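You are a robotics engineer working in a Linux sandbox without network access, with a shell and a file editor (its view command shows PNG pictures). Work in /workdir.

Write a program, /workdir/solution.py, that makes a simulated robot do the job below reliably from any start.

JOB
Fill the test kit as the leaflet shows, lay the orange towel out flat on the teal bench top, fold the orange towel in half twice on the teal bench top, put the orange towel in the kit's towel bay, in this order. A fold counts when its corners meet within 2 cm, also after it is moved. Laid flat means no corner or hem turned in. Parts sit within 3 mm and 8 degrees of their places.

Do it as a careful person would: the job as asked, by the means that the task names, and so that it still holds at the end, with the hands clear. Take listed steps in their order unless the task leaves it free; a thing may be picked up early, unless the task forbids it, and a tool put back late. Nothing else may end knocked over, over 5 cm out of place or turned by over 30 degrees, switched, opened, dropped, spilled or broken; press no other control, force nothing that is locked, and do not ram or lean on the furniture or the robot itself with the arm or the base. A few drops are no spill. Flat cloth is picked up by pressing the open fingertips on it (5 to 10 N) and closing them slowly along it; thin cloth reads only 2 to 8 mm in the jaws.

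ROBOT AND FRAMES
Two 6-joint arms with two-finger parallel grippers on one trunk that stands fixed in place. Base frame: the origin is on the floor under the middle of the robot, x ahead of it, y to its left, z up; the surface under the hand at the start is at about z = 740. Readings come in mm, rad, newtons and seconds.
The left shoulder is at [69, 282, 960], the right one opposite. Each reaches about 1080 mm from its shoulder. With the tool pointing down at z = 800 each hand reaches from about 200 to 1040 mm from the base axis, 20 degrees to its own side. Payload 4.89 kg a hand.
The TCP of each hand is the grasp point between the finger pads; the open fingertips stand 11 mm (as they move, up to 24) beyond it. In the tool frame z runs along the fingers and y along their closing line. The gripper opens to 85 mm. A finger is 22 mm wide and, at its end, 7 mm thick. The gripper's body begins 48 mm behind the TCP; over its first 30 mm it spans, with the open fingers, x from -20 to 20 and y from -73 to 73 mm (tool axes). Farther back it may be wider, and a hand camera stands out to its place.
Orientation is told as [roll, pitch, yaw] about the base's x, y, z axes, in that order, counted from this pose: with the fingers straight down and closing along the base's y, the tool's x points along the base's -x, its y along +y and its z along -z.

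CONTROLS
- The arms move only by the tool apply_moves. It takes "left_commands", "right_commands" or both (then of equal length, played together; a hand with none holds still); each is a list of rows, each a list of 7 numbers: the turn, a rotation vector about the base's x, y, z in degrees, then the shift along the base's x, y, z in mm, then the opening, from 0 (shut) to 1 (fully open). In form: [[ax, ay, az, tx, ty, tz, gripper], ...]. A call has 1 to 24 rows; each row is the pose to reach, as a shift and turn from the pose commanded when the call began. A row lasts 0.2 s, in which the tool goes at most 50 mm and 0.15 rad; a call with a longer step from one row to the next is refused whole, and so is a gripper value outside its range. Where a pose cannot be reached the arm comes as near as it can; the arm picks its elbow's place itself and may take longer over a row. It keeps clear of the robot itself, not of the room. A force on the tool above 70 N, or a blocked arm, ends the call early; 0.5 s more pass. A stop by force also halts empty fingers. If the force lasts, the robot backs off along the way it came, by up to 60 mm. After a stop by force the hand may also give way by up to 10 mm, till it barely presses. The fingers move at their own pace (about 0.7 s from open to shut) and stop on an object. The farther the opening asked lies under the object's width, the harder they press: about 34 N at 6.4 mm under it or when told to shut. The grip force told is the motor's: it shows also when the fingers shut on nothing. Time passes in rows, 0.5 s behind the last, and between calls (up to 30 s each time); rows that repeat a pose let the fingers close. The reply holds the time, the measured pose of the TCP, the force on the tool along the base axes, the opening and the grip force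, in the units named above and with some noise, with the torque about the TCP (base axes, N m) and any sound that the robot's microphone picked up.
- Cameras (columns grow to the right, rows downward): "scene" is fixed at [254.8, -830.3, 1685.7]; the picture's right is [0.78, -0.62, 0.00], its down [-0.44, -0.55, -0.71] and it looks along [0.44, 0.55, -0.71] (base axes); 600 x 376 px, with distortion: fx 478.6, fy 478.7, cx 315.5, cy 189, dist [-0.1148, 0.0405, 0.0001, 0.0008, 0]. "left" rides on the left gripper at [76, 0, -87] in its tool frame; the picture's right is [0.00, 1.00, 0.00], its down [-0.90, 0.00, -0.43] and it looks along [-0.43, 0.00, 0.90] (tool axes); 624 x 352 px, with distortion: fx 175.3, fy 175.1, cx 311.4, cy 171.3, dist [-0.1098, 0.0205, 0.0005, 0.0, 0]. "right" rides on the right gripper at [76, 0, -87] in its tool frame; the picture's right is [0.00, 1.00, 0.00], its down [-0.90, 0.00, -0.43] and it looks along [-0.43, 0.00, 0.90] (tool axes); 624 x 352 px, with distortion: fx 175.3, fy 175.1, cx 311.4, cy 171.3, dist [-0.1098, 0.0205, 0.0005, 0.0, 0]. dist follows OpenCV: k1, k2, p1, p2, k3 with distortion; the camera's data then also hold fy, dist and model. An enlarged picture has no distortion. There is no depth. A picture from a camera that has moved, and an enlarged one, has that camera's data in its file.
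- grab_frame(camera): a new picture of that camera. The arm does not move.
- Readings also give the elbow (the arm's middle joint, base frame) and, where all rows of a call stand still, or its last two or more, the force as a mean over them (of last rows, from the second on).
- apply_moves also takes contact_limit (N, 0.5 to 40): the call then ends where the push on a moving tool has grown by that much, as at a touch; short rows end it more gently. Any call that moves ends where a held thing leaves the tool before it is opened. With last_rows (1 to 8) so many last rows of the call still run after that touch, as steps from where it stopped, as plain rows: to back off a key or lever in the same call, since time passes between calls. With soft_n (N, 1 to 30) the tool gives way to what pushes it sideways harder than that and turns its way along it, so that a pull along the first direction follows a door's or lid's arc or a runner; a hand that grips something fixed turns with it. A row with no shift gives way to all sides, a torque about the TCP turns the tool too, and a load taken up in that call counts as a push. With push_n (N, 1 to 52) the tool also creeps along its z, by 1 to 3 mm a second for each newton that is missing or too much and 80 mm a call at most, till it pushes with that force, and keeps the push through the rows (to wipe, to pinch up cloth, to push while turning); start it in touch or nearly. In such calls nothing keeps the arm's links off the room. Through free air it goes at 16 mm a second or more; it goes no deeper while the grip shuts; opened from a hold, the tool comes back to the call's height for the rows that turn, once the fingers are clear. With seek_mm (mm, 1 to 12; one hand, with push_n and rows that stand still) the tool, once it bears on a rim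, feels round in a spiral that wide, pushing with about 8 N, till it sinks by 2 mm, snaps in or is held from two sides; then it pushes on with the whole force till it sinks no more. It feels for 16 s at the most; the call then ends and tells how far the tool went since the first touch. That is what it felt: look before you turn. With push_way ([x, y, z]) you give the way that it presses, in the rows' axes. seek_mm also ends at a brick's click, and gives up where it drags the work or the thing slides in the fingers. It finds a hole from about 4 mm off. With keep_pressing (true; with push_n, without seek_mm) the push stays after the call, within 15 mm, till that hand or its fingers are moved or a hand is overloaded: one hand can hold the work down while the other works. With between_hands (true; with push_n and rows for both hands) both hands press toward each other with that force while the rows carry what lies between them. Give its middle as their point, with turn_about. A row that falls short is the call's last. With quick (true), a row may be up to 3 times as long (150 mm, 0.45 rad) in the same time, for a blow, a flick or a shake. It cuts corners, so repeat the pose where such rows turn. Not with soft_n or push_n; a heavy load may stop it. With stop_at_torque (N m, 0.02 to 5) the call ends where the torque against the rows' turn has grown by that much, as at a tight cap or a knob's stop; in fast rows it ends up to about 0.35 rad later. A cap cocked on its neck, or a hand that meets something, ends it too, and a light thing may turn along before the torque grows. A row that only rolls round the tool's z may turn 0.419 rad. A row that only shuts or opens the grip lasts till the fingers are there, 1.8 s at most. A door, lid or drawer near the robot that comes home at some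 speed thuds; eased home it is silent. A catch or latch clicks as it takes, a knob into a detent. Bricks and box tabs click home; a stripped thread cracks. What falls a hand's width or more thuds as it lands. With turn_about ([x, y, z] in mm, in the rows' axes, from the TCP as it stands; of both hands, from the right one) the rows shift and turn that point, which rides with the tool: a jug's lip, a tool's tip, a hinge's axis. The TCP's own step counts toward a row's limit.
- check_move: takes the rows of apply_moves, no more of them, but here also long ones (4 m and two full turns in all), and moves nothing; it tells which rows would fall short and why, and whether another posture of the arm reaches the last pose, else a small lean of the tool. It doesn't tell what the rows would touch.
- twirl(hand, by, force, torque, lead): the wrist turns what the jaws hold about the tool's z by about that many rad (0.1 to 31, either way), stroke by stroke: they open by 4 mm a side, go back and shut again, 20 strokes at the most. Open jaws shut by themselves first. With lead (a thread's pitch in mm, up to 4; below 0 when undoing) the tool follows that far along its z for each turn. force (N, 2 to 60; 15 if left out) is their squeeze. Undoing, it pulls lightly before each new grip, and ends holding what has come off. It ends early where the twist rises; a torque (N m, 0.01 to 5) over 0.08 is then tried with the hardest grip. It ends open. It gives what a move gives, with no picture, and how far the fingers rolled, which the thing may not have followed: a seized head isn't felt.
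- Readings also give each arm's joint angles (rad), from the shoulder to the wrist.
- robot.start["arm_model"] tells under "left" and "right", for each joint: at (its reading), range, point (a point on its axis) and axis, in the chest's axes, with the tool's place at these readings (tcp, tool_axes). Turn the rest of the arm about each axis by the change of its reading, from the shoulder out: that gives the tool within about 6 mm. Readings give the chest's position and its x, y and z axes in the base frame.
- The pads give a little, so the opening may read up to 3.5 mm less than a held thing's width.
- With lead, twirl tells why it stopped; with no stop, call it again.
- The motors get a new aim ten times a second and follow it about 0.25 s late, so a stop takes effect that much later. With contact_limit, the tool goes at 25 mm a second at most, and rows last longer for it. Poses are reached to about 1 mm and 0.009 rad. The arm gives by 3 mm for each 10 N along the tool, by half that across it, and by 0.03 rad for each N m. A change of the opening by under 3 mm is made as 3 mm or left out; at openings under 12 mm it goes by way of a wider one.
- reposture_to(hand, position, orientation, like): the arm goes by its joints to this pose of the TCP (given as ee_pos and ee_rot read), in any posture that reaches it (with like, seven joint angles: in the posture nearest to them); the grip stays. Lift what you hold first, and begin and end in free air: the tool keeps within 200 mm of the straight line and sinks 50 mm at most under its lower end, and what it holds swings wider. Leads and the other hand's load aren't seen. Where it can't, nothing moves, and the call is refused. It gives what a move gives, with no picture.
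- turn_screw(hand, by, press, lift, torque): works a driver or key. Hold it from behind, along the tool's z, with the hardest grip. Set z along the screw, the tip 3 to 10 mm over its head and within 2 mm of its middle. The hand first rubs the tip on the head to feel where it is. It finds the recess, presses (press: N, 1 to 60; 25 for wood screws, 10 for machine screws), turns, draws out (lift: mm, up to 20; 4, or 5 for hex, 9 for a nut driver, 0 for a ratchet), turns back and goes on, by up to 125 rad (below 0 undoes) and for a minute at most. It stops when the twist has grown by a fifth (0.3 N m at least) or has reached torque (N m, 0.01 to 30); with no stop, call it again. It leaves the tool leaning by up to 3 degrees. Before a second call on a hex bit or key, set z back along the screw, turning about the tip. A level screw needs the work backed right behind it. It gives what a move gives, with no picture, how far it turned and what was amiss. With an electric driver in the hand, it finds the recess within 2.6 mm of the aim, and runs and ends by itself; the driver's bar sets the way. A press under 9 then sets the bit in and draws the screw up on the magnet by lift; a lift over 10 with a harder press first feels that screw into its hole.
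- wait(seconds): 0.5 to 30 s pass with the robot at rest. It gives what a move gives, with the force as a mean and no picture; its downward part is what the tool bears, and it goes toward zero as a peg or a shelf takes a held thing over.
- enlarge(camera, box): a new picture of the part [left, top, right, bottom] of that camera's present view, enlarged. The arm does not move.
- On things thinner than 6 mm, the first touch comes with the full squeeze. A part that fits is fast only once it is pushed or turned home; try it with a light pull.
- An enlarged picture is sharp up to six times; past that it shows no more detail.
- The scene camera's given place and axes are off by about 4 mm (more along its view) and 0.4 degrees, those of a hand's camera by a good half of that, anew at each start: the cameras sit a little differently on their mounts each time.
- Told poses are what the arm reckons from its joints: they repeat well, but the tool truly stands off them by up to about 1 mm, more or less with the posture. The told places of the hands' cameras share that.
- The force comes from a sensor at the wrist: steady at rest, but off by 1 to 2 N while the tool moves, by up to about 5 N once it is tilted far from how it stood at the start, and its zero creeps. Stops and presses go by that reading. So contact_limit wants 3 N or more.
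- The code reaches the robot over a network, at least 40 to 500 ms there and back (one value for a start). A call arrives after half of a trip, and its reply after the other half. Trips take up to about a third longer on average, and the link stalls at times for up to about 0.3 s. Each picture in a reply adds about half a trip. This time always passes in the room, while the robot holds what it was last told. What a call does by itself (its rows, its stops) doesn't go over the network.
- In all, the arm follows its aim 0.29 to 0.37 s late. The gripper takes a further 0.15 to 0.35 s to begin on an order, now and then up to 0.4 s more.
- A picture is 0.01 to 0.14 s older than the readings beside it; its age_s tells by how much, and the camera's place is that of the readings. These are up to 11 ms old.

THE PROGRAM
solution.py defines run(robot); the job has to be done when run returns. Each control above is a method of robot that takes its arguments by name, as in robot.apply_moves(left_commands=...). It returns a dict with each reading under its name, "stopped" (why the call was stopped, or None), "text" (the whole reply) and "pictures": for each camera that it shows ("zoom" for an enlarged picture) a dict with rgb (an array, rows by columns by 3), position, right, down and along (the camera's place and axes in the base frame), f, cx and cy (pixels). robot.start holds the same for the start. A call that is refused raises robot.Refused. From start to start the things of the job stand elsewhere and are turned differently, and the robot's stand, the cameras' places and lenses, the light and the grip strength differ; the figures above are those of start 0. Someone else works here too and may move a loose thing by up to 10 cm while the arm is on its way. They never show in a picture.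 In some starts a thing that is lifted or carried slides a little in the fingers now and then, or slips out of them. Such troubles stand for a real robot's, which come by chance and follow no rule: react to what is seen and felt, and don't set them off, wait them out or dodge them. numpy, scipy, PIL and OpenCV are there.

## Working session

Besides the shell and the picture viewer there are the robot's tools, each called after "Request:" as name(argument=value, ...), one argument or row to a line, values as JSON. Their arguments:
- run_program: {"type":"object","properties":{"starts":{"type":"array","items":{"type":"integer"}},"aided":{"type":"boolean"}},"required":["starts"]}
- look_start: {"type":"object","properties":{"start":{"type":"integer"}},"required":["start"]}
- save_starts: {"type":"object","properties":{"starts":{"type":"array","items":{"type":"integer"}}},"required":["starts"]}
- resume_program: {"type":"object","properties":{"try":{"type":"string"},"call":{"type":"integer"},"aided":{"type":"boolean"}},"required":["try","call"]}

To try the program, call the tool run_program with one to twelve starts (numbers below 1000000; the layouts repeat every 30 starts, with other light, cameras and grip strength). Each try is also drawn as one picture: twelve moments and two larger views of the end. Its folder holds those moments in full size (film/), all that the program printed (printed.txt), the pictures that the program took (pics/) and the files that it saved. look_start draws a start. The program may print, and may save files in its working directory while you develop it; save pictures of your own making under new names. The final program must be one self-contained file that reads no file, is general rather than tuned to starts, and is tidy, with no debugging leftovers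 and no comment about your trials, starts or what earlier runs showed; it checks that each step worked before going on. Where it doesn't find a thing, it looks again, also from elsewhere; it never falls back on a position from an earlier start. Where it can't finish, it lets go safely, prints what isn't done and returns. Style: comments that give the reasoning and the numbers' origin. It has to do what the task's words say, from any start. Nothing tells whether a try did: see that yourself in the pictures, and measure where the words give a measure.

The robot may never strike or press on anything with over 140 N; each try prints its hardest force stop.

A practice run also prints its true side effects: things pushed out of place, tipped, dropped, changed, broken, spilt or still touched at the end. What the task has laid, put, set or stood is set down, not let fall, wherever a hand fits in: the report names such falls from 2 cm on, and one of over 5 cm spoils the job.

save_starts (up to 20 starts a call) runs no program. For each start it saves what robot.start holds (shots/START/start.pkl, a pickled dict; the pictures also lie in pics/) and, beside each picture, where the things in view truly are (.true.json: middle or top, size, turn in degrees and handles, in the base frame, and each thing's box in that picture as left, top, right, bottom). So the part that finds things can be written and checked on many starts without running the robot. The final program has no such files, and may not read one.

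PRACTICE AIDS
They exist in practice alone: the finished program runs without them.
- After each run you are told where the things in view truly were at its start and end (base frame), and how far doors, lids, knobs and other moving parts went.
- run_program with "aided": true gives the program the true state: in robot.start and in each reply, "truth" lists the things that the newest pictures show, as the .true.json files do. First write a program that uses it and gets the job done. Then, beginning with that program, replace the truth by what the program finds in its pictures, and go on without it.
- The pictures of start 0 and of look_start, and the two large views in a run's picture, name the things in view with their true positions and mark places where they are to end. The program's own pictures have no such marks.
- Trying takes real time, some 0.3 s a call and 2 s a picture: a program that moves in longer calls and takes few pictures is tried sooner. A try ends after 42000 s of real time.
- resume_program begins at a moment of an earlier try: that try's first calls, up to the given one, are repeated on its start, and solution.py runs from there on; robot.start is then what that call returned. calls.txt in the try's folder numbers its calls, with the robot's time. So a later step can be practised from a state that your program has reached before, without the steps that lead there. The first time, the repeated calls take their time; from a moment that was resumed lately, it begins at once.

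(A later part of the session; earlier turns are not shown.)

```bash
cd /workdir; mkdir -p dev out; cat > dev/sheet.py <<'E'
import pickle, json, numpy as np, cv2, sys
from PIL import Image
def load(s): return pickle.load(open(f'/workdir/shots/{s}/start.pkl','rb'))
def truth(s):
    out={}
    for c in ('scene','left','right'):
        for t in json.load(open(f'/workdir/shots/{s}/pics/000_{c}.true.json'))['things']:
            k=t['name']
            if k=='test coupling': k+=str(t['centre'])
            out[k]=t
    return out
if __name__=='__main__':
    for g in range(3):
        ims=[]
        for s in range(g*10,g*10+10):
            im=load(s)['pictures']['scene']['rgb'].copy()
            cv2.putText(im,str(s),(5,25),0,0.8,(255,255,0),2)
            ims.append(cv2.resize(im,(600,376)))
        ims+= [np.zeros_like(ims[0])]*2
        Image.fromarray(np.vstack([np.hstack(ims[i*3:i*3+3]) for i in range(4)])).save(f'/workdir/out/sheet{g}.png')
    for s in range(30):
        t=truth(s); d=load(s)
        print(s, 'L',d['left_ee_pos'],'R',d['right_ee_pos'], 'cam',d['pictures']['scene']['position'], d['pictures']['scene']['f'], d['pictures']['left']['f'])
        for k in ['teal bench top','test kit case',"kit's towel bay",'test kit leaflet','orange towel']:
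            if k in t: print('    ',k,{a:b for a,b in t[k].items() if a not in('name','box','tilt')})
        print('    ',[ (k[:8],v['centre'][:2],v['size'][0]) for k,v in t.items() if 'gauge' in k or 'adapt' in k or 'coupl' in k], [k for k in t if not any(w in k for w in ('gauge','adapt','coupl','towel','kit','bench'))])
E
python3 dev/sheet.py
```

```text
0 L [708.3, 330.5, 996.0] R [644.7, -255.9, 1076.0] cam [ 254.8 -830.3 1685.7] 478.6 175.3
     teal bench top {'top': [700.0, -20.0, 740.0], 'size': [1180.0, 680.0], 'yaw': -90.0}
     test kit case {'centre': [558.0, -345.0, 754.0], 'size': [216.0, 328.0, 28.0], 'yaw': -90.0, 'foot_top_z': [740.0, 768.0]}
     kit's towel bay {'top': [622.0, -345.0, 744.0], 'size': [206.0, 190.0], 'yaw': -90.0}
     test kit leaflet {'centre': [898.0, -186.0, 873.0], 'size': [420.0, 193.0, 265.0], 'yaw': -90.0, 'foot_top_z': [740.0, 1005.0]}
     orange towel {'centre': [544.0, 254.0, 754.0], 'corners': [[418.0, 207.0, 756.0], [654.0, 211.0, 745.0], [634.0, 293.0, 770.0], [454.0, 353.0, 741.0]], 'top_z': 789.0, 'own_corners': [[600.0, 275.0, 741.0], [654.0, 211.0, 745.0], [461.0, 249.0, 741.0], [454.0, 353.0, 741.0]], 'lies_open': 0.34}
     [('blue tes', [508.0, 44.0], 52.0), ('green te', [410.0, -153.0], 52.0), ('red test', [662.0, -26.0], 52.0), ('small te', [653.0, 70.0], 22.0), ('test cou', [500.0, -47.0], 20.0), ('medium t', [533.0, -139.0], 27.0), ('test cou', [682.0, -179.0], 20.0), ('large te', [685.0, -119.0], 32.0), ('test cou', [589.0, -114.0], 20.0)] []
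1 L [569.4, 242.4, 1027.5] R [652.2, -293.4, 990.4] cam [ -70.4 -890.3 1384.1] 478.6 175.3
     teal bench top {'top': [650.0, 30.0, 740.0], 'size': [1180.0, 680.0], 'yaw': -90.0}
     test kit case {'centre': [508.0, -295.0, 754.0], 'size': [216.0, 328.0, 28.0], 'yaw': -90.0, 'foot_top_z': [740.0, 768.0]}
     kit's towel bay {'top': [572.0, -295.0, 744.0], 'size': [206.0, 190.0], 'yaw': -90.0}
     test kit leaflet {'centre': [830.0, -134.0, 873.0], 'size': [420.0, 193.0, 265.0], 'yaw': -88.0, 'foot_top_z': [740.0, 1005.0]}
     orange towel {'centre': [522.0, 233.0, 755.0], 'corners': [[407.0, 177.0, 749.0], [613.0, 189.0, 746.0], [593.0, 304.0, 754.0], [496.0, 315.0, 741.0]], 'top_z': 793.0, 'own_corners': [[570.0, 243.0, 741.0], [613.0, 189.0, 746.0], [436.0, 221.0, 741.0], [513.0, 322.0, 744.0]], 'lies_open': 0.3}
     [('blue tes', [652.0, 85.0], 52.0), ('green te', [481.0, -119.0], 52.0), ('red test', [544.0, -23.0], 52.0), ('small te', [346.0, 92.0], 22.0), ('test cou', [366.0, -61.0], 20.0), ('medium t', [457.0, 152.0], 27.0), ('test cou', [673.0, -120.0], 20.0), ('large te', [436.0, -20.0], 32.0), ('test cou', [429.0, 61.0], 20.0)] []
2 L [613.2, 271.1, 990.9] R [565.0, -210.3, 1030.4] cam [   6.5  735.3 2092.8] 406.8 175.3
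     teal bench top {'top': [700.0, -20.0, 740.0], 'size': [1180.0, 680.0], 'yaw': -90.0}
     test kit case {'centre': [558.0, -345.0, 754.0], 'size': [216.0, 328.0, 28.0], 'yaw': -90.0, 'foot_top_z': [740.0, 768.0]}
     kit's towel bay {'top': [622.0, -345.0, 744.0], 'size': [206.0, 190.0], 'yaw': -90.0}
     test kit leaflet {'centre': [903.0, -209.0, 873.0], 'size': [420.0, 193.0, 265.0], 'yaw': -87.0, 'foot_top_z': [740.0, 1005.0]}
     orange towel {'centre': [518.0, 266.0, 756.0], 'corners': [[409.0, 219.0, 758.0], [617.0, 225.0, 773.0], [614.0, 320.0, 757.0], [427.0, 374.0, 744.0]], 'top_z': 788.0, 'own_corners': [[581.0, 296.0, 741.0], [634.0, 237.0, 749.0], [456.0, 250.0, 741.0], [427.0, 374.0, 744.0]], 'lies_open': 0.39}
     [('blue tes', [578.0, -77.0], 52.0), ('green te', [658.0, -162.0], 52.0), ('red test', [707.0, -72.0], 52.0), ('small te', [604.0, 123.0], 22.0), ('test cou', [493.0, -144.0], 20.0), ('medium t', [532.0, 9.0], 27.0), ('test cou', [629.0, 22.0], 20.0), ('large te', [432.0, -47.0], 32.0), ('test cou', [635.0, 73.0], 20.0)] []
3 L [551.0, 102.9, 1029.0] R [502.9, -419.2, 1050.0] cam [  435.1 -1211.4  1277.7] 420.9 175.3
     teal bench top {'top': [750.0, -120.0, 740.0], 'size': [1180.0, 680.0], 'yaw': -90.0}
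     test kit case {'centre': [608.0, -445.0, 754.0], 'size': [216.0, 328.0, 28.0], 'yaw': -90.0, 'foot_top_z': [740.0, 768.0]}
     kit's towel bay {'top': [672.0, -445.0, 744.0], 'size': [206.0, 190.0], 'yaw': -90.0}
     orange towel {'centre': [568.0, 126.0, 755.0], 'corners': [[459.0, 184.0, 741.0], [489.0, 13.0, 741.0], [682.0, 121.0, 765.0], [632.0, 216.0, 743.0]], 'top_z': 787.0, 'own_corners': [[624.0, 176.0, 741.0], [682.0, 121.0, 765.0], [490.0, 68.0, 741.0], [459.0, 184.0, 741.0]], 'lies_open': 0.4}
     [('blue tes', [688.0, -179.0], 52.0), ('green te', [569.0, -178.0], 52.0), ('red test', [601.0, -274.0], 52.0), ('small te', [809.0, -110.0], 22.0), ('test cou', [798.0, -241.0], 20.0), ('medium t', [470.0, -295.0], 27.0), ('test cou', [473.0, -30.0], 20.0), ('large te', [795.0, -163.0], 32.0), ('test cou', [593.0, -27.0], 20.0)] []
4 L [532.4, 175.3, 1013.5] R [529.0, -187.4, 1075.0] cam [ 135.7 -989.3 1478.3] 434.7 175.3
     teal bench top {'top': [600.0, -20.0, 740.0], 'size': [1180.0, 680.0], 'yaw': -90.0}
     test kit case {'centre': [458.0, -345.0, 754.0], 'size': [216.0, 328.0, 28.0], 'yaw': -90.0, 'foot_top_z': [740.0, 768.0]}
     kit's towel bay {'top': [522.0, -345.0, 744.0], 'size': [206.0, 190.0], 'yaw': -90.0}
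     test kit leaflet {'centre': [813.0, -195.0, 873.0], 'size': [420.0, 193.0, 265.0], 'yaw': -90.0, 'foot_top_z': [740.0, 1005.0]}
     orange towel {'centre': [427.0, 246.0, 753.0], 'corners': [[291.0, 231.0, 748.0], [365.0, 114.0, 748.0], [555.0, 262.0, 755.0], [480.0, 338.0, 750.0]], 'top_z': 787.0, 'own_corners': [[481.0, 307.0, 741.0], [555.0, 262.0, 755.0], [341.0, 159.0, 741.0], [312.0, 299.0, 742.0]], 'lies_open': 0.43}
     [('blue tes', [656.0, -119.0], 52.0), ('green te', [528.0, -83.0], 52.0), ('red test', [543.0, 32.0], 52.0), ('small te', [368.0, -9.0], 22.0), ('test cou', [377.0, 61.0], 20.0), ('medium t', [377.0, -83.0], 27.0), ('test cou', [662.0, -31.0], 20.0), ('large te', [665.0, -196.0], 32.0), ('test cou', [440.0, 16.0], 20.0)] []
5 L [542.6, 312.2, 1067.2] R [610.7, -194.0, 1082.3] cam [  96.5 -789.6 1535.9] 472.6 175.3
     teal bench top {'top': [750.0, 30.0, 740.0], 'size': [1180.0, 680.0], 'yaw': -90.0}
     test kit case {'centre': [608.0, -295.0, 754.0], 'size': [216.0, 328.0, 28.0], 'yaw': -90.0, 'foot_top_z': [740.0, 768.0]}
     kit's towel bay {'top': [672.0, -295.0, 744.0], 'size': [206.0, 190.0], 'yaw': -90.0}
     test kit leaflet {'centre': [956.0, -96.0, 873.0], 'size': [420.0, 193.0, 265.0], 'yaw': -87.0, 'foot_top_z': [740.0, 1005.0]}
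     orange towel {'centre': [639.0, 288.0, 755.0], 'corners': [[516.0, 294.0, 757.0], [545.0, 237.0, 756.0], [734.0, 229.0, 757.0], [715.0, 352.0, 753.0]], 'top_z': 791.0, 'own_corners': [[692.0, 291.0, 741.0], [739.0, 235.0, 742.0], [552.0, 299.0, 741.0], [653.0, 374.0, 741.0]], 'lies_open': 0.31}
     [('blue tes', [538.0, 10.0], 52.0), ('green te', [493.0, 103.0], 52.0), ('red test', [685.0, 30.0], 52.0), ('small te', [793.0, 110.0], 22.0), ('test cou', [754.0, -7.0], 20.0), ('medium t', [649.0, 118.0], 27.0), ('test cou', [802.0, 34.0], 20.0), ('large te', [639.0, -78.0], 32.0), ('test cou', [758.0, -87.0], 20.0)] []
6 L [513.2, 225.5, 1051.6] R [647.4, -314.8, 1037.3] cam [   10.5 -1141.6  1788.2] 478.6 175.3
     teal bench top {'top': [650.0, -20.0, 740.0], 'size': [1180.0, 680.0], 'yaw': -90.0}
     test kit case {'centre': [508.0, -345.0, 754.0], 'size': [216.0, 328.0, 28.0], 'yaw': -90.0, 'foot_top_z': [740.0, 768.0]}
     kit's towel bay {'top': [572.0, -345.0, 744.0], 'size': [206.0, 190.0], 'yaw': -90.0}
     test kit leaflet {'centre': [847.0, -227.0, 873.0], 'size': [420.0, 193.0, 265.0], 'yaw': -88.0, 'foot_top_z': [740.0, 1005.0]}
     orange towel {'centre': [457.0, 250.0, 759.0], 'corners': [[395.0, 304.0, 750.0], [357.0, 166.0, 741.0], [552.0, 219.0, 774.0], [541.0, 305.0, 758.0]], 'top_z': 816.0, 'own_corners': [[507.0, 277.0, 741.0], [552.0, 219.0, 774.0], [363.0, 202.0, 741.0], [435.0, 330.0, 776.0]], 'lies_open': 0.29}
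     [('blue tes', [443.0, 20.0], 52.0), ('green te', [623.0, -169.0], 52.0), ('red test', [363.0, -100.0], 52.0), ('small te', [368.0, 0.0], 22.0), ('test cou', [647.0, 52.0], 20.0), ('medium t', [568.0, 85.0], 27.0), ('test cou', [531.0, -78.0], 20.0), ('large te', [527.0, -170.0], 32.0), ('test cou', [588.0, -104.0], 20.0)] []
7 L [668.5, 310.2, 1058.4] R [666.5, -285.5, 1028.4] cam [ 297.1 -159.8 2028.9] 434.8 175.3
     teal bench top {'top': [700.0, 30.0, 740.0], 'size': [1180.0, 680.0], 'yaw': -90.0}
     test kit case {'centre': [558.0, -295.0, 754.0], 'size': [216.0, 328.0, 28.0], 'yaw': -90.0, 'foot_top_z': [740.0, 768.0]}
     kit's towel bay {'top': [622.0, -295.0, 744.0], 'size': [206.0, 190.0], 'yaw': -90.0}
     test kit leaflet {'centre': [902.0, -118.0, 873.0], 'size': [420.0, 193.0, 265.0], 'yaw': -88.0, 'foot_top_z': [740.0, 1005.0]}
     orange towel {'centre': [524.0, 271.0, 756.0], 'corners': [[409.0, 214.0, 753.0], [466.0, 172.0, 741.0], [634.0, 261.0, 754.0], [583.0, 354.0, 768.0]], 'top_z': 790.0, 'own_corners': [[575.0, 297.0, 741.0], [634.0, 261.0, 754.0], [441.0, 216.0, 741.0], [484.0, 356.0, 755.0]], 'lies_open': 0.32}
     [('blue tes', [627.0, 0.0], 52.0), ('green te', [728.0, 89.0], 52.0), ('red test', [489.0, 105.0], 52.0), ('small te', [430.0, 124.0], 22.0), ('test cou', [722.0, 29.0], 20.0), ('medium t', [604.0, 115.0], 27.0), ('test cou', [601.0, 68.0], 20.0), ('large te', [414.0, -106.0], 32.0), ('test cou', [518.0, 46.0], 20.0)] []
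8 L [668.3, 175.8, 1008.0] R [522.3, -202.0, 1071.5] cam [ 209.5 -973.2 1492.2] 427.5 175.3
     teal bench top {'top': [750.0, -20.0, 740.0], 'size': [1180.0, 680.0], 'yaw': -90.0}
     test kit case {'centre': [608.0, -345.0, 754.0], 'size': [216.0, 328.0, 28.0], 'yaw': -90.0, 'foot_top_z': [740.0, 768.0]}
     kit's towel bay {'top': [672.0, -345.0, 744.0], 'size': [206.0, 190.0], 'yaw': -90.0}
     orange towel {'centre': [557.0, 245.0, 753.0], 'corners': [[443.0, 172.0, 741.0], [660.0, 204.0, 761.0], [639.0, 312.0, 763.0], [480.0, 326.0, 741.0]], 'top_z': 790.0, 'own_corners': [[611.0, 255.0, 741.0], [658.0, 204.0, 743.0], [467.0, 221.0, 741.0], [535.0, 322.0, 747.0]], 'lies_open': 0.33}
     [('blue tes', [482.0, 67.0], 52.0), ('green te', [659.0, -4.0], 52.0), ('red test', [677.0, -151.0], 52.0), ('small te', [826.0, -16.0], 22.0), ('test cou', [483.0, -79.0], 20.0), ('medium t', [805.0, -203.0], 27.0), ('test cou', [574.0, 47.0], 20.0), ('large te', [665.0, 105.0], 32.0), ('test cou', [756.0, -137.0], 20.0)] []
9 L [642.2, 165.4, 985.1] R [642.5, -460.4, 985.3] cam [  88.6  424.8 1798.5] 320.9 175.3
     teal bench top {'top': [750.0, -70.0, 740.0], 'size': [1180.0, 680.0], 'yaw': -90.0}
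     test kit case {'centre': [608.0, -395.0, 754.0], 'size': [216.0, 328.0, 28.0], 'yaw': -90.0, 'foot_top_z': [740.0, 768.0]}
     kit's towel bay {'top': [672.0, -395.0, 744.0], 'size': [206.0, 190.0], 'yaw': -90.0}
     orange towel {'centre': [577.0, 217.0, 757.0], 'corners': [[461.0, 220.0, 746.0], [482.0, 158.0, 748.0], [674.0, 156.0, 748.0], [667.0, 255.0, 749.0]], 'top_z': 794.0, 'own_corners': [[630.0, 221.0, 741.0], [674.0, 156.0, 748.0], [469.0, 214.0, 741.0], [553.0, 302.0, 755.0]], 'lies_open': 0.31}
     [('blue tes', [586.0, -121.0], 52.0), ('green te', [571.0, 12.0], 52.0), ('red test', [691.0, -105.0], 52.0), ('small te', [705.0, 8.0], 22.0), ('test cou', [660.0, -251.0], 20.0), ('medium t', [500.0, -74.0], 27.0), ('test cou', [784.0, -225.0], 20.0), ('large te', [497.0, -10.0], 32.0), ('test cou', [591.0, -203.0], 20.0)] []
10 L [671.4, 204.7, 1050.2] R [622.4, -422.1, 1012.8] cam [  153.4 -1247.7  1719.6] 478.6 175.3
     teal bench top {'top': [750.0, -20.0, 740.0], 'size': [1180.0, 680.0], 'yaw': -90.0}
     test kit case {'centre': [608.0, -345.0, 754.0], 'size': [216.0, 328.0, 28.0], 'yaw': -90.0, 'foot_top_z': [740.0, 768.0]}
     kit's towel bay {'top': [672.0, -345.0, 744.0], 'size': [206.0, 190.0], 'yaw': -90.0}
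     test kit leaflet {'centre': [944.0, -231.0, 873.0], 'size': [420.0, 193.0, 265.0], 'yaw': -83.0, 'foot_top_z': [740.0, 1005.0]}
     orange towel {'centre': [588.0, 197.0, 754.0], 'corners': [[465.0, 143.0, 741.0], [693.0, 154.0, 745.0], [673.0, 263.0, 763.0], [520.0, 282.0, 741.0]], 'top_z': 796.0, 'own_corners': [[641.0, 210.0, 741.0], [693.0, 154.0, 745.0], [493.0, 188.0, 741.0], [575.0, 273.0, 745.0]], 'lies_open': 0.33}
     [('blue tes', [739.0, -122.0], 52.0), ('green te', [754.0, 15.0], 52.0), ('red test', [649.0, -86.0], 52.0), ('small te', [582.0, -103.0], 22.0), ('test cou', [479.0, -111.0], 20.0), ('medium t', [523.0, -85.0], 27.0), ('test cou', [476.0, -151.0], 20.0), ('large te', [570.0, -164.0], 32.0), ('test cou', [493.0, -195.0], 20.0)] []
11 L [671.1, 255.2, 992.1] R [604.5, -350.0, 1033.6] cam [  98.1  982.8 1313.8] 382.6 175.3
     teal bench top {'top': [600.0, -70.0, 740.0], 'size': [1180.0, 680.0], 'yaw': -90.0}
     test kit case {'centre': [458.0, -395.0, 754.0], 'size': [216.0, 328.0, 28.0], 'yaw': -90.0, 'foot_top_z': [740.0, 768.0]}
     kit's towel bay {'top': [522.0, -395.0, 744.0], 'size': [206.0, 190.0], 'yaw': -90.0}
     test kit leaflet {'centre': [764.0, -44.0, 873.0], 'size': [420.0, 193.0, 265.0], 'yaw': -93.0, 'foot_top_z': [740.0, 1005.0]}
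     orange towel {'centre': [402.0, 125.0, 758.0], 'corners': [[339.0, 184.0, 750.0], [287.0, 63.0, 741.0], [507.0, 86.0, 765.0], [473.0, 198.0, 754.0]], 'top_z': 809.0, 'own_corners': [[458.0, 141.0, 741.0], [507.0, 86.0, 765.0], [302.0, 96.0, 741.0], [382.0, 212.0, 765.0]], 'lies_open': 0.31}
     [('blue tes', [337.0, -27.0], 52.0), ('green te', [566.0, -119.0], 52.0), ('red test', [481.0, 24.0], 52.0), ('small te', [571.0, -254.0], 22.0), ('test cou', [591.0, -52.0], 20.0), ('medium t', [331.0, -148.0], 27.0), ('test cou', [445.0, -95.0], 20.0), ('large te', [515.0, -247.0], 32.0), ('test cou', [495.0, -134.0], 20.0)] []
12 L [548.4, 115.1, 1061.9] R [553.8, -355.8, 997.6] cam [ 197.1  -75.9 2032.8] 468.7 175.3
     teal bench top {'top': [700.0, -120.0, 740.0], 'size': [1180.0, 680.0], 'yaw': -90.0}
     test kit case {'centre': [558.0, -445.0, 754.0], 'size': [216.0, 328.0, 28.0], 'yaw': -90.0, 'foot_top_z': [740.0, 768.0]}
     kit's towel bay {'top': [622.0, -445.0, 744.0], 'size': [206.0, 190.0], 'yaw': -90.0}
     test kit leaflet {'centre': [894.0, -338.0, 873.0], 'size': [420.0, 193.0, 265.0], 'yaw': -80.0, 'foot_top_z': [740.0, 1005.0]}
     orange towel {'centre': [509.0, 97.0, 755.0], 'corners': [[445.0, 167.0, 757.0], [385.0, 40.0, 753.0], [613.0, 55.0, 743.0], [582.0, 166.0, 761.0]], 'top_z': 796.0, 'own_corners': [[558.0, 114.0, 741.0], [613.0, 55.0, 743.0], [409.0, 82.0, 741.0], [513.0, 177.0, 746.0]], 'lies_open': 0.32}
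     [('blue tes', [579.0, -103.0], 52.0), ('green te', [646.0, -204.0], 52.0), ('red test', [555.0, -189.0], 52.0), ('small te', [697.0, -76.0], 22.0), ('test cou', [453.0, -97.0], 20.0), ('medium t', [562.0, -300.0], 27.0), ('test cou', [480.0, -211.0], 20.0), ('large te', [612.0, -289.0], 32.0), ('test cou', [388.0, -155.0], 20.0)] []
13 L [668.5, 183.9, 1005.0] R [532.6, -399.1, 1076.8] cam [ 161.1  -74.8 2043.4] 429.4 175.3
     teal bench top {'top': [650.0, -70.0, 740.0], 'size': [1180.0, 680.0], 'yaw': -90.0}
     test kit case {'centre': [508.0, -395.0, 754.0], 'size': [216.0, 328.0, 28.0], 'yaw': -90.0, 'foot_top_z': [740.0, 768.0]}
< truncated lines 92-113 >
..._open': 0.43}
     [('blue tes', [645.0, 37.0], 52.0), ('green te', [547.0, -166.0], 52.0), ('red test', [534.0, 26.0], 52.0), ('small te', [637.0, -92.0], 22.0), ('test cou', [507.0, -98.0], 20.0), ('medium t', [472.0, -148.0], 27.0), ('test cou', [615.0, -173.0], 20.0), ('large te', [770.0, -78.0], 32.0), ('test cou', [672.0, -190.0], 20.0)] []
17 L [579.5, 272.1, 1072.9] R [524.1, -200.3, 1039.9] cam [ 289.   -70.8 2045.2] 456.3 175.3
     teal bench top {'top': [750.0, 30.0, 740.0], 'size': [1180.0, 680.0], 'yaw': -90.0}
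     test kit case {'centre': [608.0, -295.0, 754.0], 'size': [216.0, 328.0, 28.0], 'yaw': -90.0, 'foot_top_z': [740.0, 768.0]}
     kit's towel bay {'top': [672.0, -295.0, 744.0], 'size': [206.0, 190.0], 'yaw': -90.0}
     orange towel {'centre': [547.0, 290.0, 753.0], 'corners': [[438.0, 206.0, 747.0], [653.0, 243.0, 754.0], [645.0, 341.0, 753.0], [468.0, 387.0, 748.0]], 'top_z': 783.0, 'own_corners': [[613.0, 325.0, 741.0], [653.0, 243.0, 754.0], [456.0, 255.0, 741.0], [522.0, 376.0, 749.0]], 'lies_open': 0.39}
     [('blue tes', [618.0, -99.0], 52.0), ('green te', [466.0, -49.0], 52.0), ('red test', [719.0, -109.0], 52.0), ('small te', [697.0, -37.0], 22.0), ('test cou', [505.0, -145.0], 20.0), ('medium t', [667.0, 24.0], 27.0), ('test cou', [553.0, 77.0], 20.0), ('large te', [625.0, 121.0], 32.0), ('test cou', [741.0, -31.0], 20.0)] []
18 L [684.3, 202.1, 1006.4] R [579.0, -408.4, 980.1] cam [ 114.   -29.8 2029.4] 436.8 175.3
     teal bench top {'top': [650.0, -70.0, 740.0], 'size': [1180.0, 680.0], 'yaw': -90.0}
     test kit case {'centre': [508.0, -395.0, 754.0], 'size': [216.0, 328.0, 28.0], 'yaw': -90.0, 'foot_top_z': [740.0, 768.0]}
     kit's towel bay {'top': [572.0, -395.0, 744.0], 'size': [206.0, 190.0], 'yaw': -90.0}
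     test kit leaflet {'centre': [860.0, -178.0, 873.0], 'size': [420.0, 193.0, 265.0], 'yaw': -88.0, 'foot_top_z': [740.0, 1005.0]}
     orange towel {'centre': [521.0, 178.0, 757.0], 'corners': [[411.0, 165.0, 747.0], [440.0, 104.0, 749.0], [628.0, 152.0, 747.0], [592.0, 254.0, 756.0]], 'top_z': 815.0, 'own_corners': [[574.0, 196.0, 741.0], [628.0, 152.0, 747.0], [436.0, 155.0, 741.0], [508.0, 251.0, 775.0]], 'lies_open': 0.31}
     [('blue tes', [388.0, -112.0], 52.0), ('green te', [548.0, -173.0], 52.0), ('red test', [659.0, -105.0], 52.0), ('small te', [561.0, -33.0], 22.0), ('test cou', [403.0, -210.0], 20.0), ('medium t', [621.0, -192.0], 27.0), ('test cou', [564.0, -100.0], 20.0), ('large te', [657.0, 47.0], 32.0), ('test cou', [448.0, -134.0], 20.0)] []
19 L [544.1, 134.7, 1085.2] R [607.3, -276.2, 1034.8] cam [  -53.8 -1104.4  1737.1] 478.6 175.3
     teal bench top {'top': [700.0, -20.0, 740.0], 'size': [1180.0, 680.0], 'yaw': -90.0}
     test kit case {'centre': [558.0, -345.0, 754.0], 'size': [216.0, 328.0, 28.0], 'yaw': -90.0, 'foot_top_z': [740.0, 768.0]}
     kit's towel bay {'top': [622.0, -345.0, 744.0], 'size': [206.0, 190.0], 'yaw': -90.0}
     test kit leaflet {'centre': [920.0, -138.0, 873.0], 'size': [420.0, 193.0, 265.0], 'yaw': -89.0, 'foot_top_z': [740.0, 1005.0]}
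     orange towel {'centre': [541.0, 178.0, 753.0], 'corners': [[417.0, 250.0, 741.0], [439.0, 110.0, 746.0], [659.0, 167.0, 748.0], [609.0, 263.0, 763.0]], 'top_z': 785.0, 'own_corners': [[597.0, 203.0, 741.0], [659.0, 167.0, 748.0], [469.0, 152.0, 741.0], [417.0, 250.0, 741.0]], 'lies_open': 0.36}
     [('blue tes', [650.0, -148.0], 52.0), ('green te', [760.0, -87.0], 52.0), ('red test', [642.0, 13.0], 52.0), ('small te', [597.0, 88.0], 22.0), ('test cou', [679.0, -68.0], 20.0), ('medium t', [513.0, -36.0], 27.0), ('test cou', [505.0, -171.0], 20.0), ('large te', [395.0, -49.0], 32.0), ('test cou', [601.0, -73.0], 20.0)] []
20 L [622.7, 231.1, 1054.9] R [655.0, -301.0, 990.7] cam [  -3.3  949.5 1330.8] 372.9 175.3
     teal bench top {'top': [700.0, 30.0, 740.0], 'size': [1180.0, 680.0], 'yaw': -90.0}
     test kit case {'centre': [558.0, -295.0, 754.0], 'size': [216.0, 328.0, 28.0], 'yaw': -90.0, 'foot_top_z': [740.0, 768.0]}
     kit's towel bay {'top': [622.0, -295.0, 744.0], 'size': [206.0, 190.0], 'yaw': -90.0}
     test kit leaflet {'centre': [913.0, -40.0, 873.0], 'size': [420.0, 193.0, 265.0], 'yaw': -92.0, 'foot_top_z': [740.0, 1005.0]}
     orange towel {'centre': [542.0, 296.0, 753.0], 'corners': [[436.0, 211.0, 752.0], [641.0, 255.0, 772.0], [641.0, 345.0, 750.0], [425.0, 398.0, 741.0]], 'top_z': 787.0, 'own_corners': [[602.0, 316.0, 741.0], [641.0, 255.0, 772.0], [460.0, 254.0, 741.0], [425.0, 398.0, 741.0]], 'lies_open': 0.41}
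     [('blue tes', [741.0, -88.0], 52.0), ('green te', [602.0, 37.0], 52.0), ('red test', [580.0, -116.0], 52.0), ('small te', [441.0, -38.0], 22.0), ('test cou', [469.0, 149.0], 20.0), ('medium t', [511.0, -113.0], 27.0), ('test cou', [533.0, 80.0], 20.0), ('large te', [566.0, 123.0], 32.0), ('test cou', [474.0, 108.0], 20.0)] []
21 L [686.6, 290.4, 1054.7] R [517.4, -215.8, 998.0] cam [   5.7  843.6 1496.2] 389.7 175.3
     teal bench top {'top': [750.0, 30.0, 740.0], 'size': [1180.0, 680.0], 'yaw': -90.0}
     test kit case {'centre': [608.0, -295.0, 754.0], 'size': [216.0, 328.0, 28.0], 'yaw': -90.0, 'foot_top_z': [740.0, 768.0]}
     kit's towel bay {'top': [672.0, -295.0, 744.0], 'size': [206.0, 190.0], 'yaw': -90.0}
     orange towel {'centre': [593.0, 290.0, 755.0], 'corners': [[526.0, 358.0, 751.0], [468.0, 238.0, 741.0], [699.0, 249.0, 743.0], [666.0, 359.0, 760.0]], 'top_z': 803.0, 'own_corners': [[645.0, 312.0, 741.0], [699.0, 249.0, 743.0], [484.0, 272.0, 741.0], [598.0, 368.0, 747.0]], 'lies_open': 0.31}
     [('blue tes', [493.0, 3.0], 52.0), ('green te', [611.0, -31.0], 52.0), ('red test', [784.0, 40.0], 52.0), ('small te', [655.0, 164.0], 22.0), ('test cou', [723.0, -28.0], 20.0), ('medium t', [708.0, -136.0], 27.0), ('test cou', [688.0, -80.0], 20.0), ('large te', [644.0, 68.0], 32.0), ('test cou', [505.0, 128.0], 20.0)] []
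22 L [664.4, 247.6, 1073.1] R [628.9, -322.2, 1019.6] cam [ 284.9   21.9 2066. ] 463.2 175.3
     teal bench top {'top': [700.0, 30.0, 740.0], 'size': [1180.0, 680.0], 'yaw': -90.0}
     test kit case {'centre': [558.0, -295.0, 754.0], 'size': [216.0, 328.0, 28.0], 'yaw': -90.0, 'foot_top_z': [740.0, 768.0]}
     kit's towel bay {'top': [622.0, -295.0, 744.0], 'size': [206.0, 190.0], 'yaw': -90.0}
     test kit leaflet {'centre': [925.0, -143.0, 873.0], 'size': [420.0, 193.0, 265.0], 'yaw': -87.0, 'foot_top_z': [740.0, 1005.0]}
     orange towel {'centre': [554.0, 281.0, 754.0], 'corners': [[465.0, 341.0, 745.0], [453.0, 185.0, 756.0], [664.0, 272.0, 752.0], [609.0, 371.0, 755.0]], 'top_z': 788.0, 'own_corners': [[602.0, 308.0, 741.0], [664.0, 272.0, 752.0], [468.0, 220.0, 741.0], [534.0, 357.0, 750.0]], 'lies_open': 0.34}
     [('blue tes', [451.0, 51.0], 52.0), ('green te', [622.0, 42.0], 52.0), ('red test', [417.0, -82.0], 52.0), ('small te', [546.0, -117.0], 22.0), ('test cou', [609.0, -23.0], 20.0), ('medium t', [506.0, 113.0], 27.0), ('test cou', [698.0, 7.0], 20.0), ('large te', [581.0, 139.0], 32.0), ('test cou', [485.0, -125.0], 20.0)] []
23 L [541.3, 144.5, 1001.0] R [563.8, -262.1, 1032.2] cam [ 169.1 -954.9 1490.9] 451.8 175.3
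     teal bench top {'top': [750.0, -70.0, 740.0], 'size': [1180.0, 680.0], 'yaw': -90.0}
     test kit case {'centre': [608.0, -395.0, 754.0], 'size': [216.0, 328.0, 28.0], 'yaw': -90.0, 'foot_top_z': [740.0, 768.0]}
     kit's towel bay {'top': [672.0, -395.0, 744.0], 'size': [206.0, 190.0], 'yaw': -90.0}
     orange towel {'centre': [630.0, 194.0, 755.0], 'corners': [[522.0, 203.0, 745.0], [563.0, 122.0, 753.0], [734.0, 145.0, 757.0], [714.0, 257.0, 765.0]], 'top_z': 804.0, 'own_corners': [[684.0, 212.0, 741.0], [739.0, 153.0, 742.0], [552.0, 202.0, 741.0], [617.0, 267.0, 757.0]], 'lies_open': 0.33}
     [('blue tes', [717.0, 43.0], 52.0), ('green te', [793.0, -233.0], 52.0), ('red test', [745.0, -140.0], 52.0), ('small te', [594.0, 27.0], 22.0), ('test cou', [633.0, -158.0], 20.0), ('medium t', [661.0, -104.0], 27.0), ('test cou', [586.0, -27.0], 20.0), ('large te', [457.0, -136.0], 32.0), ('test cou', [615.0, -210.0], 20.0)] []
24 L [530.5, 180.2, 1040.6] R [643.2, -319.6, 1074.7] cam [  61.7 -930.4 1520.6] 450.9 175.3
     teal bench top {'top': [650.0, -70.0, 740.0], 'size': [1180.0, 680.0], 'yaw': -90.0}
     test kit case {'centre': [508.0, -395.0, 754.0], 'size': [216.0, 328.0, 28.0], 'yaw': -90.0, 'foot_top_z': [740.0, 768.0]}
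     kit's towel bay {'top': [572.0, -395.0, 744.0], 'size': [206.0, 190.0], 'yaw': -90.0}
     test kit leaflet {'centre': [877.0, -199.0, 873.0], 'size': [420.0, 193.0, 265.0], 'yaw': -91.0, 'foot_top_z': [740.0, 1005.0]}
     orange towel {'centre': [508.0, 194.0, 756.0], 'corners': [[397.0, 207.0, 750.0], [453.0, 104.0, 745.0], [606.0, 147.0, 752.0], [585.0, 257.0, 765.0]], 'top_z': 796.0, 'own_corners': [[560.0, 216.0, 741.0], [606.0, 147.0, 752.0], [403.0, 174.0, 741.0], [533.0, 277.0, 758.0]], 'lies_open': 0.32}
     [('blue tes', [478.0, -119.0], 52.0), ('green te', [703.0, -165.0], 52.0), ('red test', [634.0, 53.0], 52.0), ('small te', [571.0, -114.0], 22.0), ('test cou', [529.0, 2.0], 20.0), ('medium t', [360.0, -94.0], 27.0), ('test cou', [555.0, -160.0], 20.0), ('large te', [335.0, -246.0], 32.0), ('test cou', [381.0, -142.0], 20.0)] []
25 L [558.0, 206.9, 1058.2] R [559.6, -267.0, 990.1] cam [ 162.3   97.9 2021.2] 441.4 175.3
     teal bench top {'top': [650.0, -20.0, 740.0], 'size': [1180.0, 680.0], 'yaw': -90.0}
     test kit case {'centre': [508.0, -345.0, 754.0], 'size': [216.0, 328.0, 28.0], 'yaw': -90.0, 'foot_top_z': [740.0, 768.0]}
     kit's towel bay {'top': [572.0, -345.0, 744.0], 'size': [206.0, 190.0], 'yaw': -90.0}
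     test kit leaflet {'centre': [865.0, -103.0, 873.0], 'size': [420.0, 193.0, 265.0], 'yaw': -92.0, 'foot_top_z': [740.0, 1005.0]}
     orange towel {'centre': [523.0, 238.0, 757.0], 'corners': [[435.0, 287.0, 741.0], [444.0, 145.0, 743.0], [615.0, 218.0, 741.0], [590.0, 306.0, 760.0]], 'top_z': 794.0, 'own_corners': [[567.0, 284.0, 741.0], [630.0, 237.0, 770.0], [461.0, 193.0, 741.0], [480.0, 314.0, 744.0]], 'lies_open': 0.3}
     [('blue tes', [516.0, -34.0], 52.0), ('green te', [421.0, 14.0], 52.0), ('red test', [625.0, -67.0], 52.0), ('small te', [692.0, -116.0], 22.0), ('test cou', [432.0, -48.0], 20.0), ('medium t', [554.0, -136.0], 27.0), ('test cou', [724.0, -60.0], 20.0), ('large te', [669.0, 67.0], 32.0), ('test cou', [722.0, -198.0], 20.0)] []
26 L [551.7, 98.5, 982.0] R [496.4, -260.4, 1044.4] cam [  309.3 -1038.7  1527.9] 439.9 175.3
     teal bench top {'top': [750.0, -70.0, 740.0], 'size': [1180.0, 680.0], 'yaw': -90.0}
     test kit case {'centre': [608.0, -395.0, 754.0], 'size': [216.0, 328.0, 28.0], 'yaw': -90.0, 'foot_top_z': [740.0, 768.0]}
     kit's towel bay {'top': [672.0, -395.0, 744.0], 'size': [206.0, 190.0], 'yaw': -90.0}
     orange towel {'centre': [586.0, 174.0, 756.0], 'corners': [[499.0, 202.0, 741.0], [578.0, 80.0, 750.0], [690.0, 174.0, 745.0], [605.0, 264.0, 758.0]], 'top_z': 792.0, 'own_corners': [[629.0, 191.0, 741.0], [690.0, 174.0, 745.0], [513.0, 147.0, 741.0], [521.0, 223.0, 741.0]], 'lies_open': 0.26}
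     [('blue tes', [490.0, -236.0], 52.0), ('green te', [629.0, -215.0], 52.0), ('red test', [695.0, -2.0], 52.0), ('small te', [752.0, -232.0], 22.0), ('test cou', [650.0, -109.0], 20.0), ('medium t', [480.0, -32.0], 27.0), ('test cou', [579.0, -124.0], 20.0), ('large te', [602.0, -49.0], 32.0), ('test cou', [679.0, -67.0], 20.0)] []
27 L [552.5, 91.7, 992.8] R [594.9, -396.5, 1040.2] cam [   62.1 -1141.5  1288. ] 463.1 175.3
     teal bench top {'top': [700.0, -120.0, 740.0], 'size': [1180.0, 680.0], 'yaw': -90.0}
     test kit case {'centre': [558.0, -445.0, 754.0], 'size': [216.0, 328.0, 28.0], 'yaw': -90.0, 'foot_top_z': [740.0, 768.0]}
     kit's towel bay {'top': [622.0, -445.0, 744.0], 'size': [206.0, 190.0], 'yaw': -90.0}
     test kit leaflet {'centre': [889.0, -197.0, 873.0], 'size': [420.0, 193.0, 265.0], 'yaw': -92.0, 'foot_top_z': [740.0, 1005.0]}
     orange towel {'centre': [552.0, 182.0, 756.0], 'corners': [[441.0, 119.0, 755.0], [663.0, 136.0, 754.0], [633.0, 249.0, 760.0], [442.0, 278.0, 741.0]], 'top_z': 793.0, 'own_corners': [[610.0, 202.0, 741.0], [663.0, 136.0, 754.0], [455.0, 148.0, 741.0], [442.0, 278.0, 741.0]], 'lies_open': 0.37}
     [('blue tes', [399.0, -154.0], 52.0), ('green te', [717.0, -213.0], 52.0), ('red test', [638.0, -20.0], 52.0), ('small te', [640.0, -180.0], 22.0), ('test cou', [517.0, -293.0], 20.0), ('medium t', [681.0, -104.0], 27.0), ('test cou', [620.0, -243.0], 20.0), ('large te', [403.0, -291.0], 32.0), ('test cou', [623.0, -91.0], 20.0)] []
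28 L [651.3, 219.2, 1001.1] R [625.8, -337.2, 1035.0] cam [  212.6 -1042.8  1383.2] 430.6 175.3
     teal bench top {'top': [750.0, -20.0, 740.0], 'size': [1180.0, 680.0], 'yaw': -90.0}
     test kit case {'centre': [608.0, -345.0, 754.0], 'size': [216.0, 328.0, 28.0], 'yaw': -90.0, 'foot_top_z': [740.0, 768.0]}
     kit's towel bay {'top': [672.0, -345.0, 744.0], 'size': [206.0, 190.0], 'yaw': -90.0}
     test kit leaflet {'centre': [957.0, -168.0, 873.0], 'size': [420.0, 193.0, 265.0], 'yaw': -83.0, 'foot_top_z': [740.0, 1005.0]}
     orange towel {'centre': [622.0, 195.0, 756.0], 'corners': [[552.0, 265.0, 755.0], [510.0, 133.0, 742.0], [726.0, 158.0, 745.0], [693.0, 269.0, 759.0]], 'top_z': 791.0, 'own_corners': [[670.0, 216.0, 741.0], [726.0, 158.0, 745.0], [540.0, 177.0, 741.0], [605.0, 279.0, 762.0]], 'lies_open': 0.31}
     [('blue tes', [605.0, -159.0], 52.0), ('green te', [671.0, -67.0], 52.0), ('red test', [712.0, -158.0], 52.0), ('small te', [566.0, 59.0], 22.0), ('test cou', [461.0, -201.0], 20.0), ('medium t', [495.0, -55.0], 27.0), ('test cou', [521.0, -127.0], 20.0), ('large te', [706.0, 30.0], 32.0), ('test cou', [784.0, -58.0], 20.0)] []
29 L [538.5, 156.0, 1057.8] R [622.4, -342.4, 992.0] cam [ -64.1 1160.7 1423.1] 478.6 175.3
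     teal bench top {'top': [750.0, -70.0, 740.0], 'size': [1180.0, 680.0], 'yaw': -90.0}
     test kit case {'centre': [608.0, -395.0, 754.0], 'size': [216.0, 328.0, 28.0], 'yaw': -90.0, 'foot_top_z': [740.0, 768.0]}
     kit's towel bay {'top': [672.0, -395.0, 744.0], 'size': [206.0, 190.0], 'yaw': -90.0}
     orange towel {'centre': [560.0, 190.0, 753.0], 'corners': [[459.0, 269.0, 771.0], [449.0, 142.0, 749.0], [663.0, 135.0, 756.0], [611.0, 265.0, 764.0]], 'top_z': 784.0, 'own_corners': [[615.0, 186.0, 741.0], [666.0, 141.0, 741.0], [476.0, 190.0, 741.0], [459.0, 269.0, 771.0]], 'lies_open': 0.36}
     [('blue tes', [550.0, -109.0], 52.0), ('green te', [702.0, -125.0], 52.0), ('red test', [769.0, -219.0], 52.0), ('small te', [518.0, -220.0], 22.0), ('test cou', [663.0, -54.0], 20.0), ('medium t', [818.0, -73.0], 27.0), ('test cou', [721.0, 31.0], 20.0), ('large te', [548.0, -26.0], 32.0), ('test cou', [765.0, 34.0], 20.0)] []
```

View /workdir/out/sheet0.png

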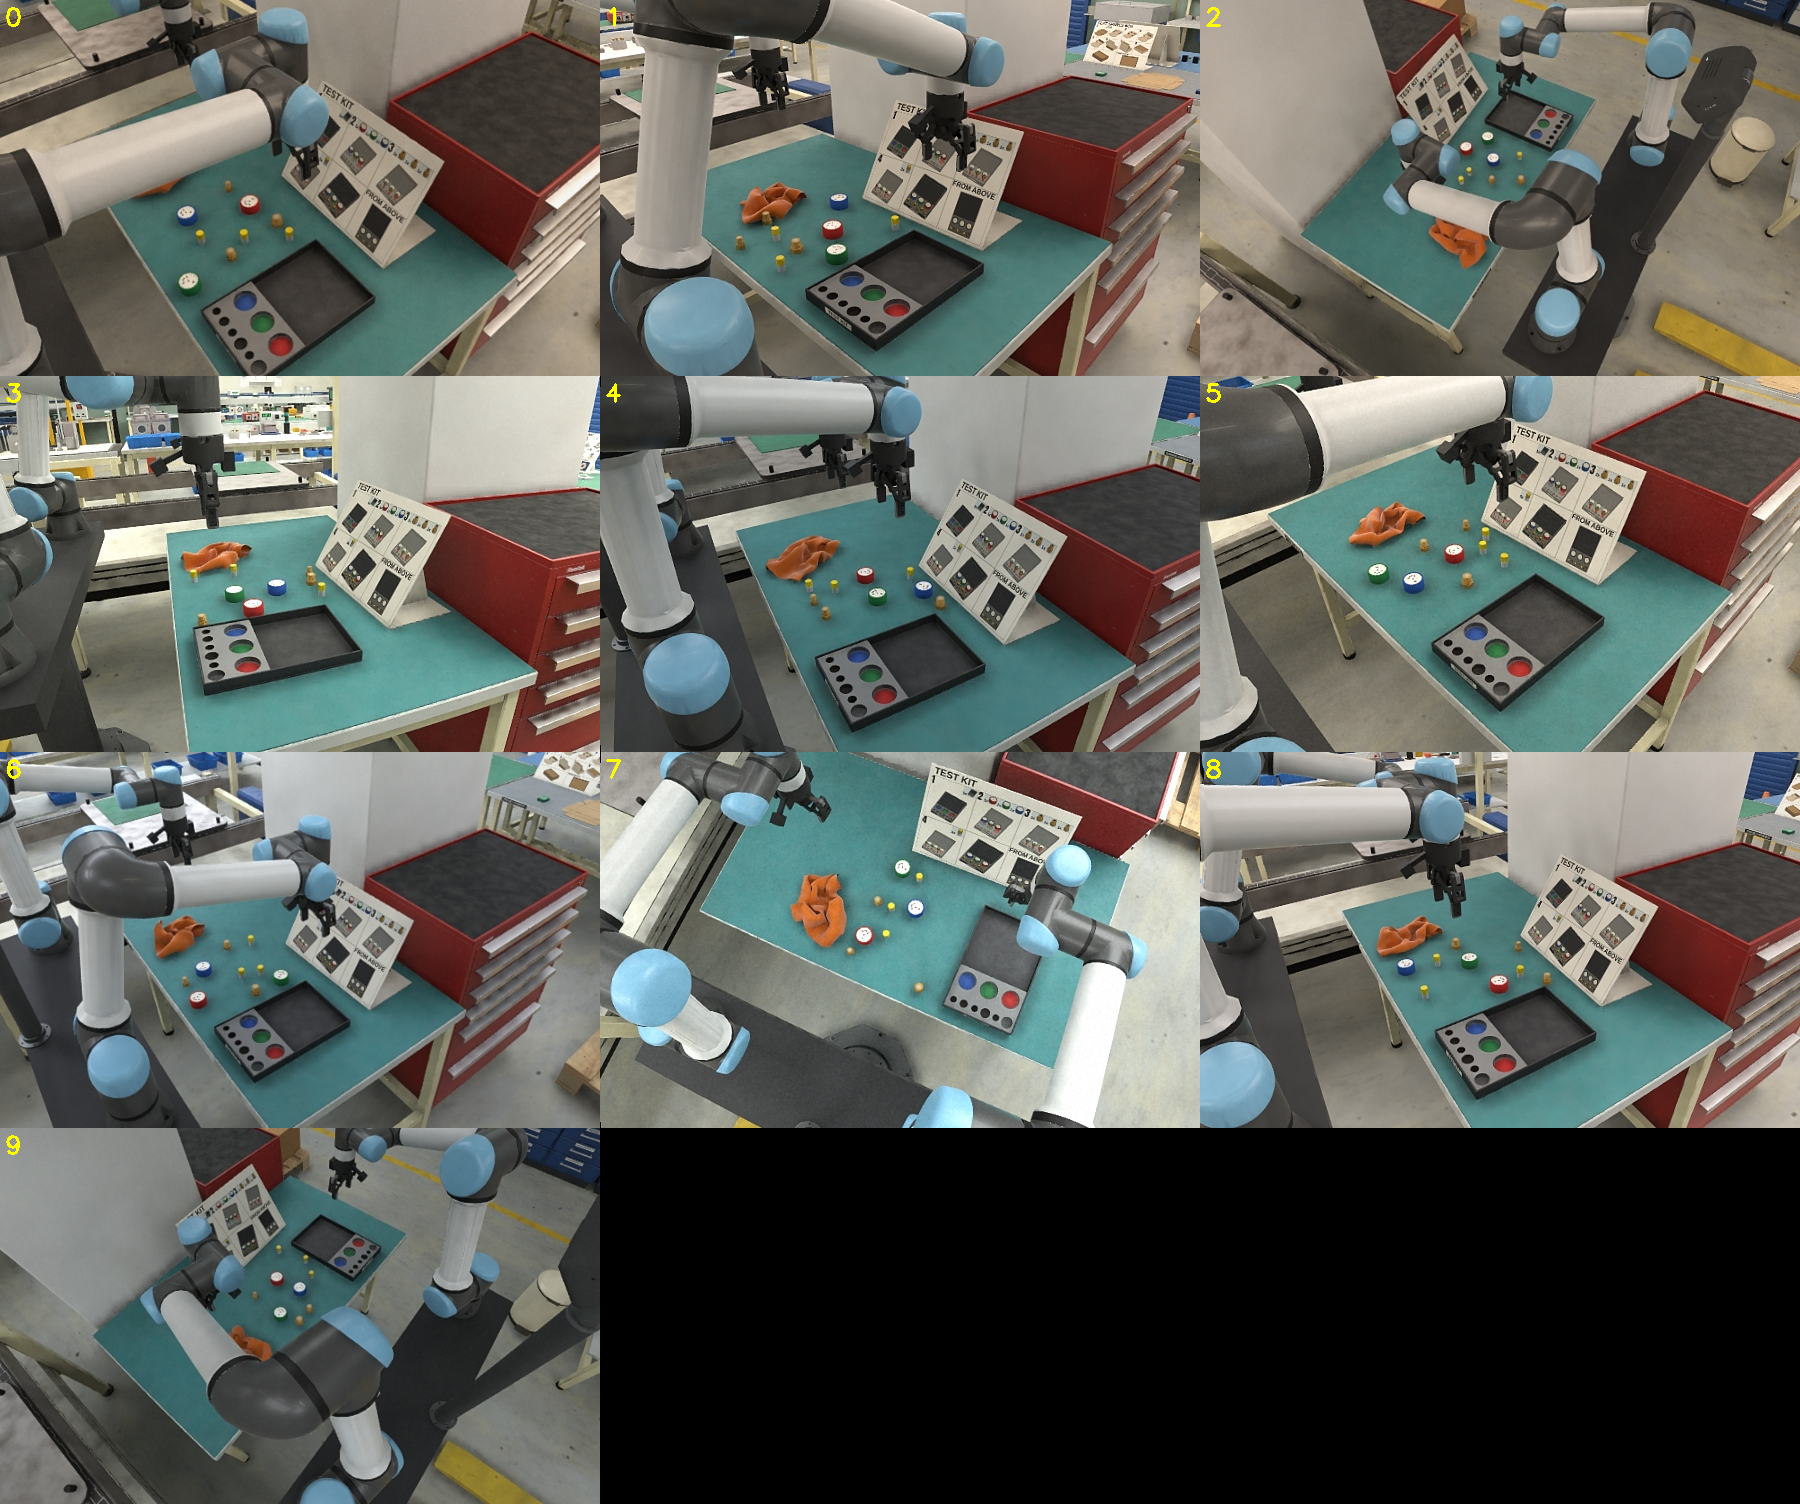

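```bash
cd /workdir; cat > solution.py <<'E'
import numpy as np, time
def run(robot):
    r=robot.start
    box=[t for t in r['truth'] if 'leaflet' in t['name']]
    print(type(r['truth']), r['truth'][:1] if isinstance(r['truth'],list) else r['truth'].keys())
    for b in ([320,10,400,60],[360,25,440,75],[410,40,490,100],[310,60,390,120],[350,70,430,130],[400,80,480,150],[310,5,490,150],[180,110,260,205],[335,200,435,290]):
        z=robot.enlarge(camera='scene',box=b)
        p=z['pictures']['zoom']
        print(b,p['rgb'].shape,{k:v for k,v in p.items() if k!='rgb'}, z['t'] if 't' in z else z.keys())
    print(z['text'])
    z=robot.apply_moves(right_commands=[[0,0,0,0,0,0,1]])
    print(z['text'], z['pictures'].keys())
    print([a for a in dir(robot) if not a.startswith('_')])
E
```

```text
(no output)
```

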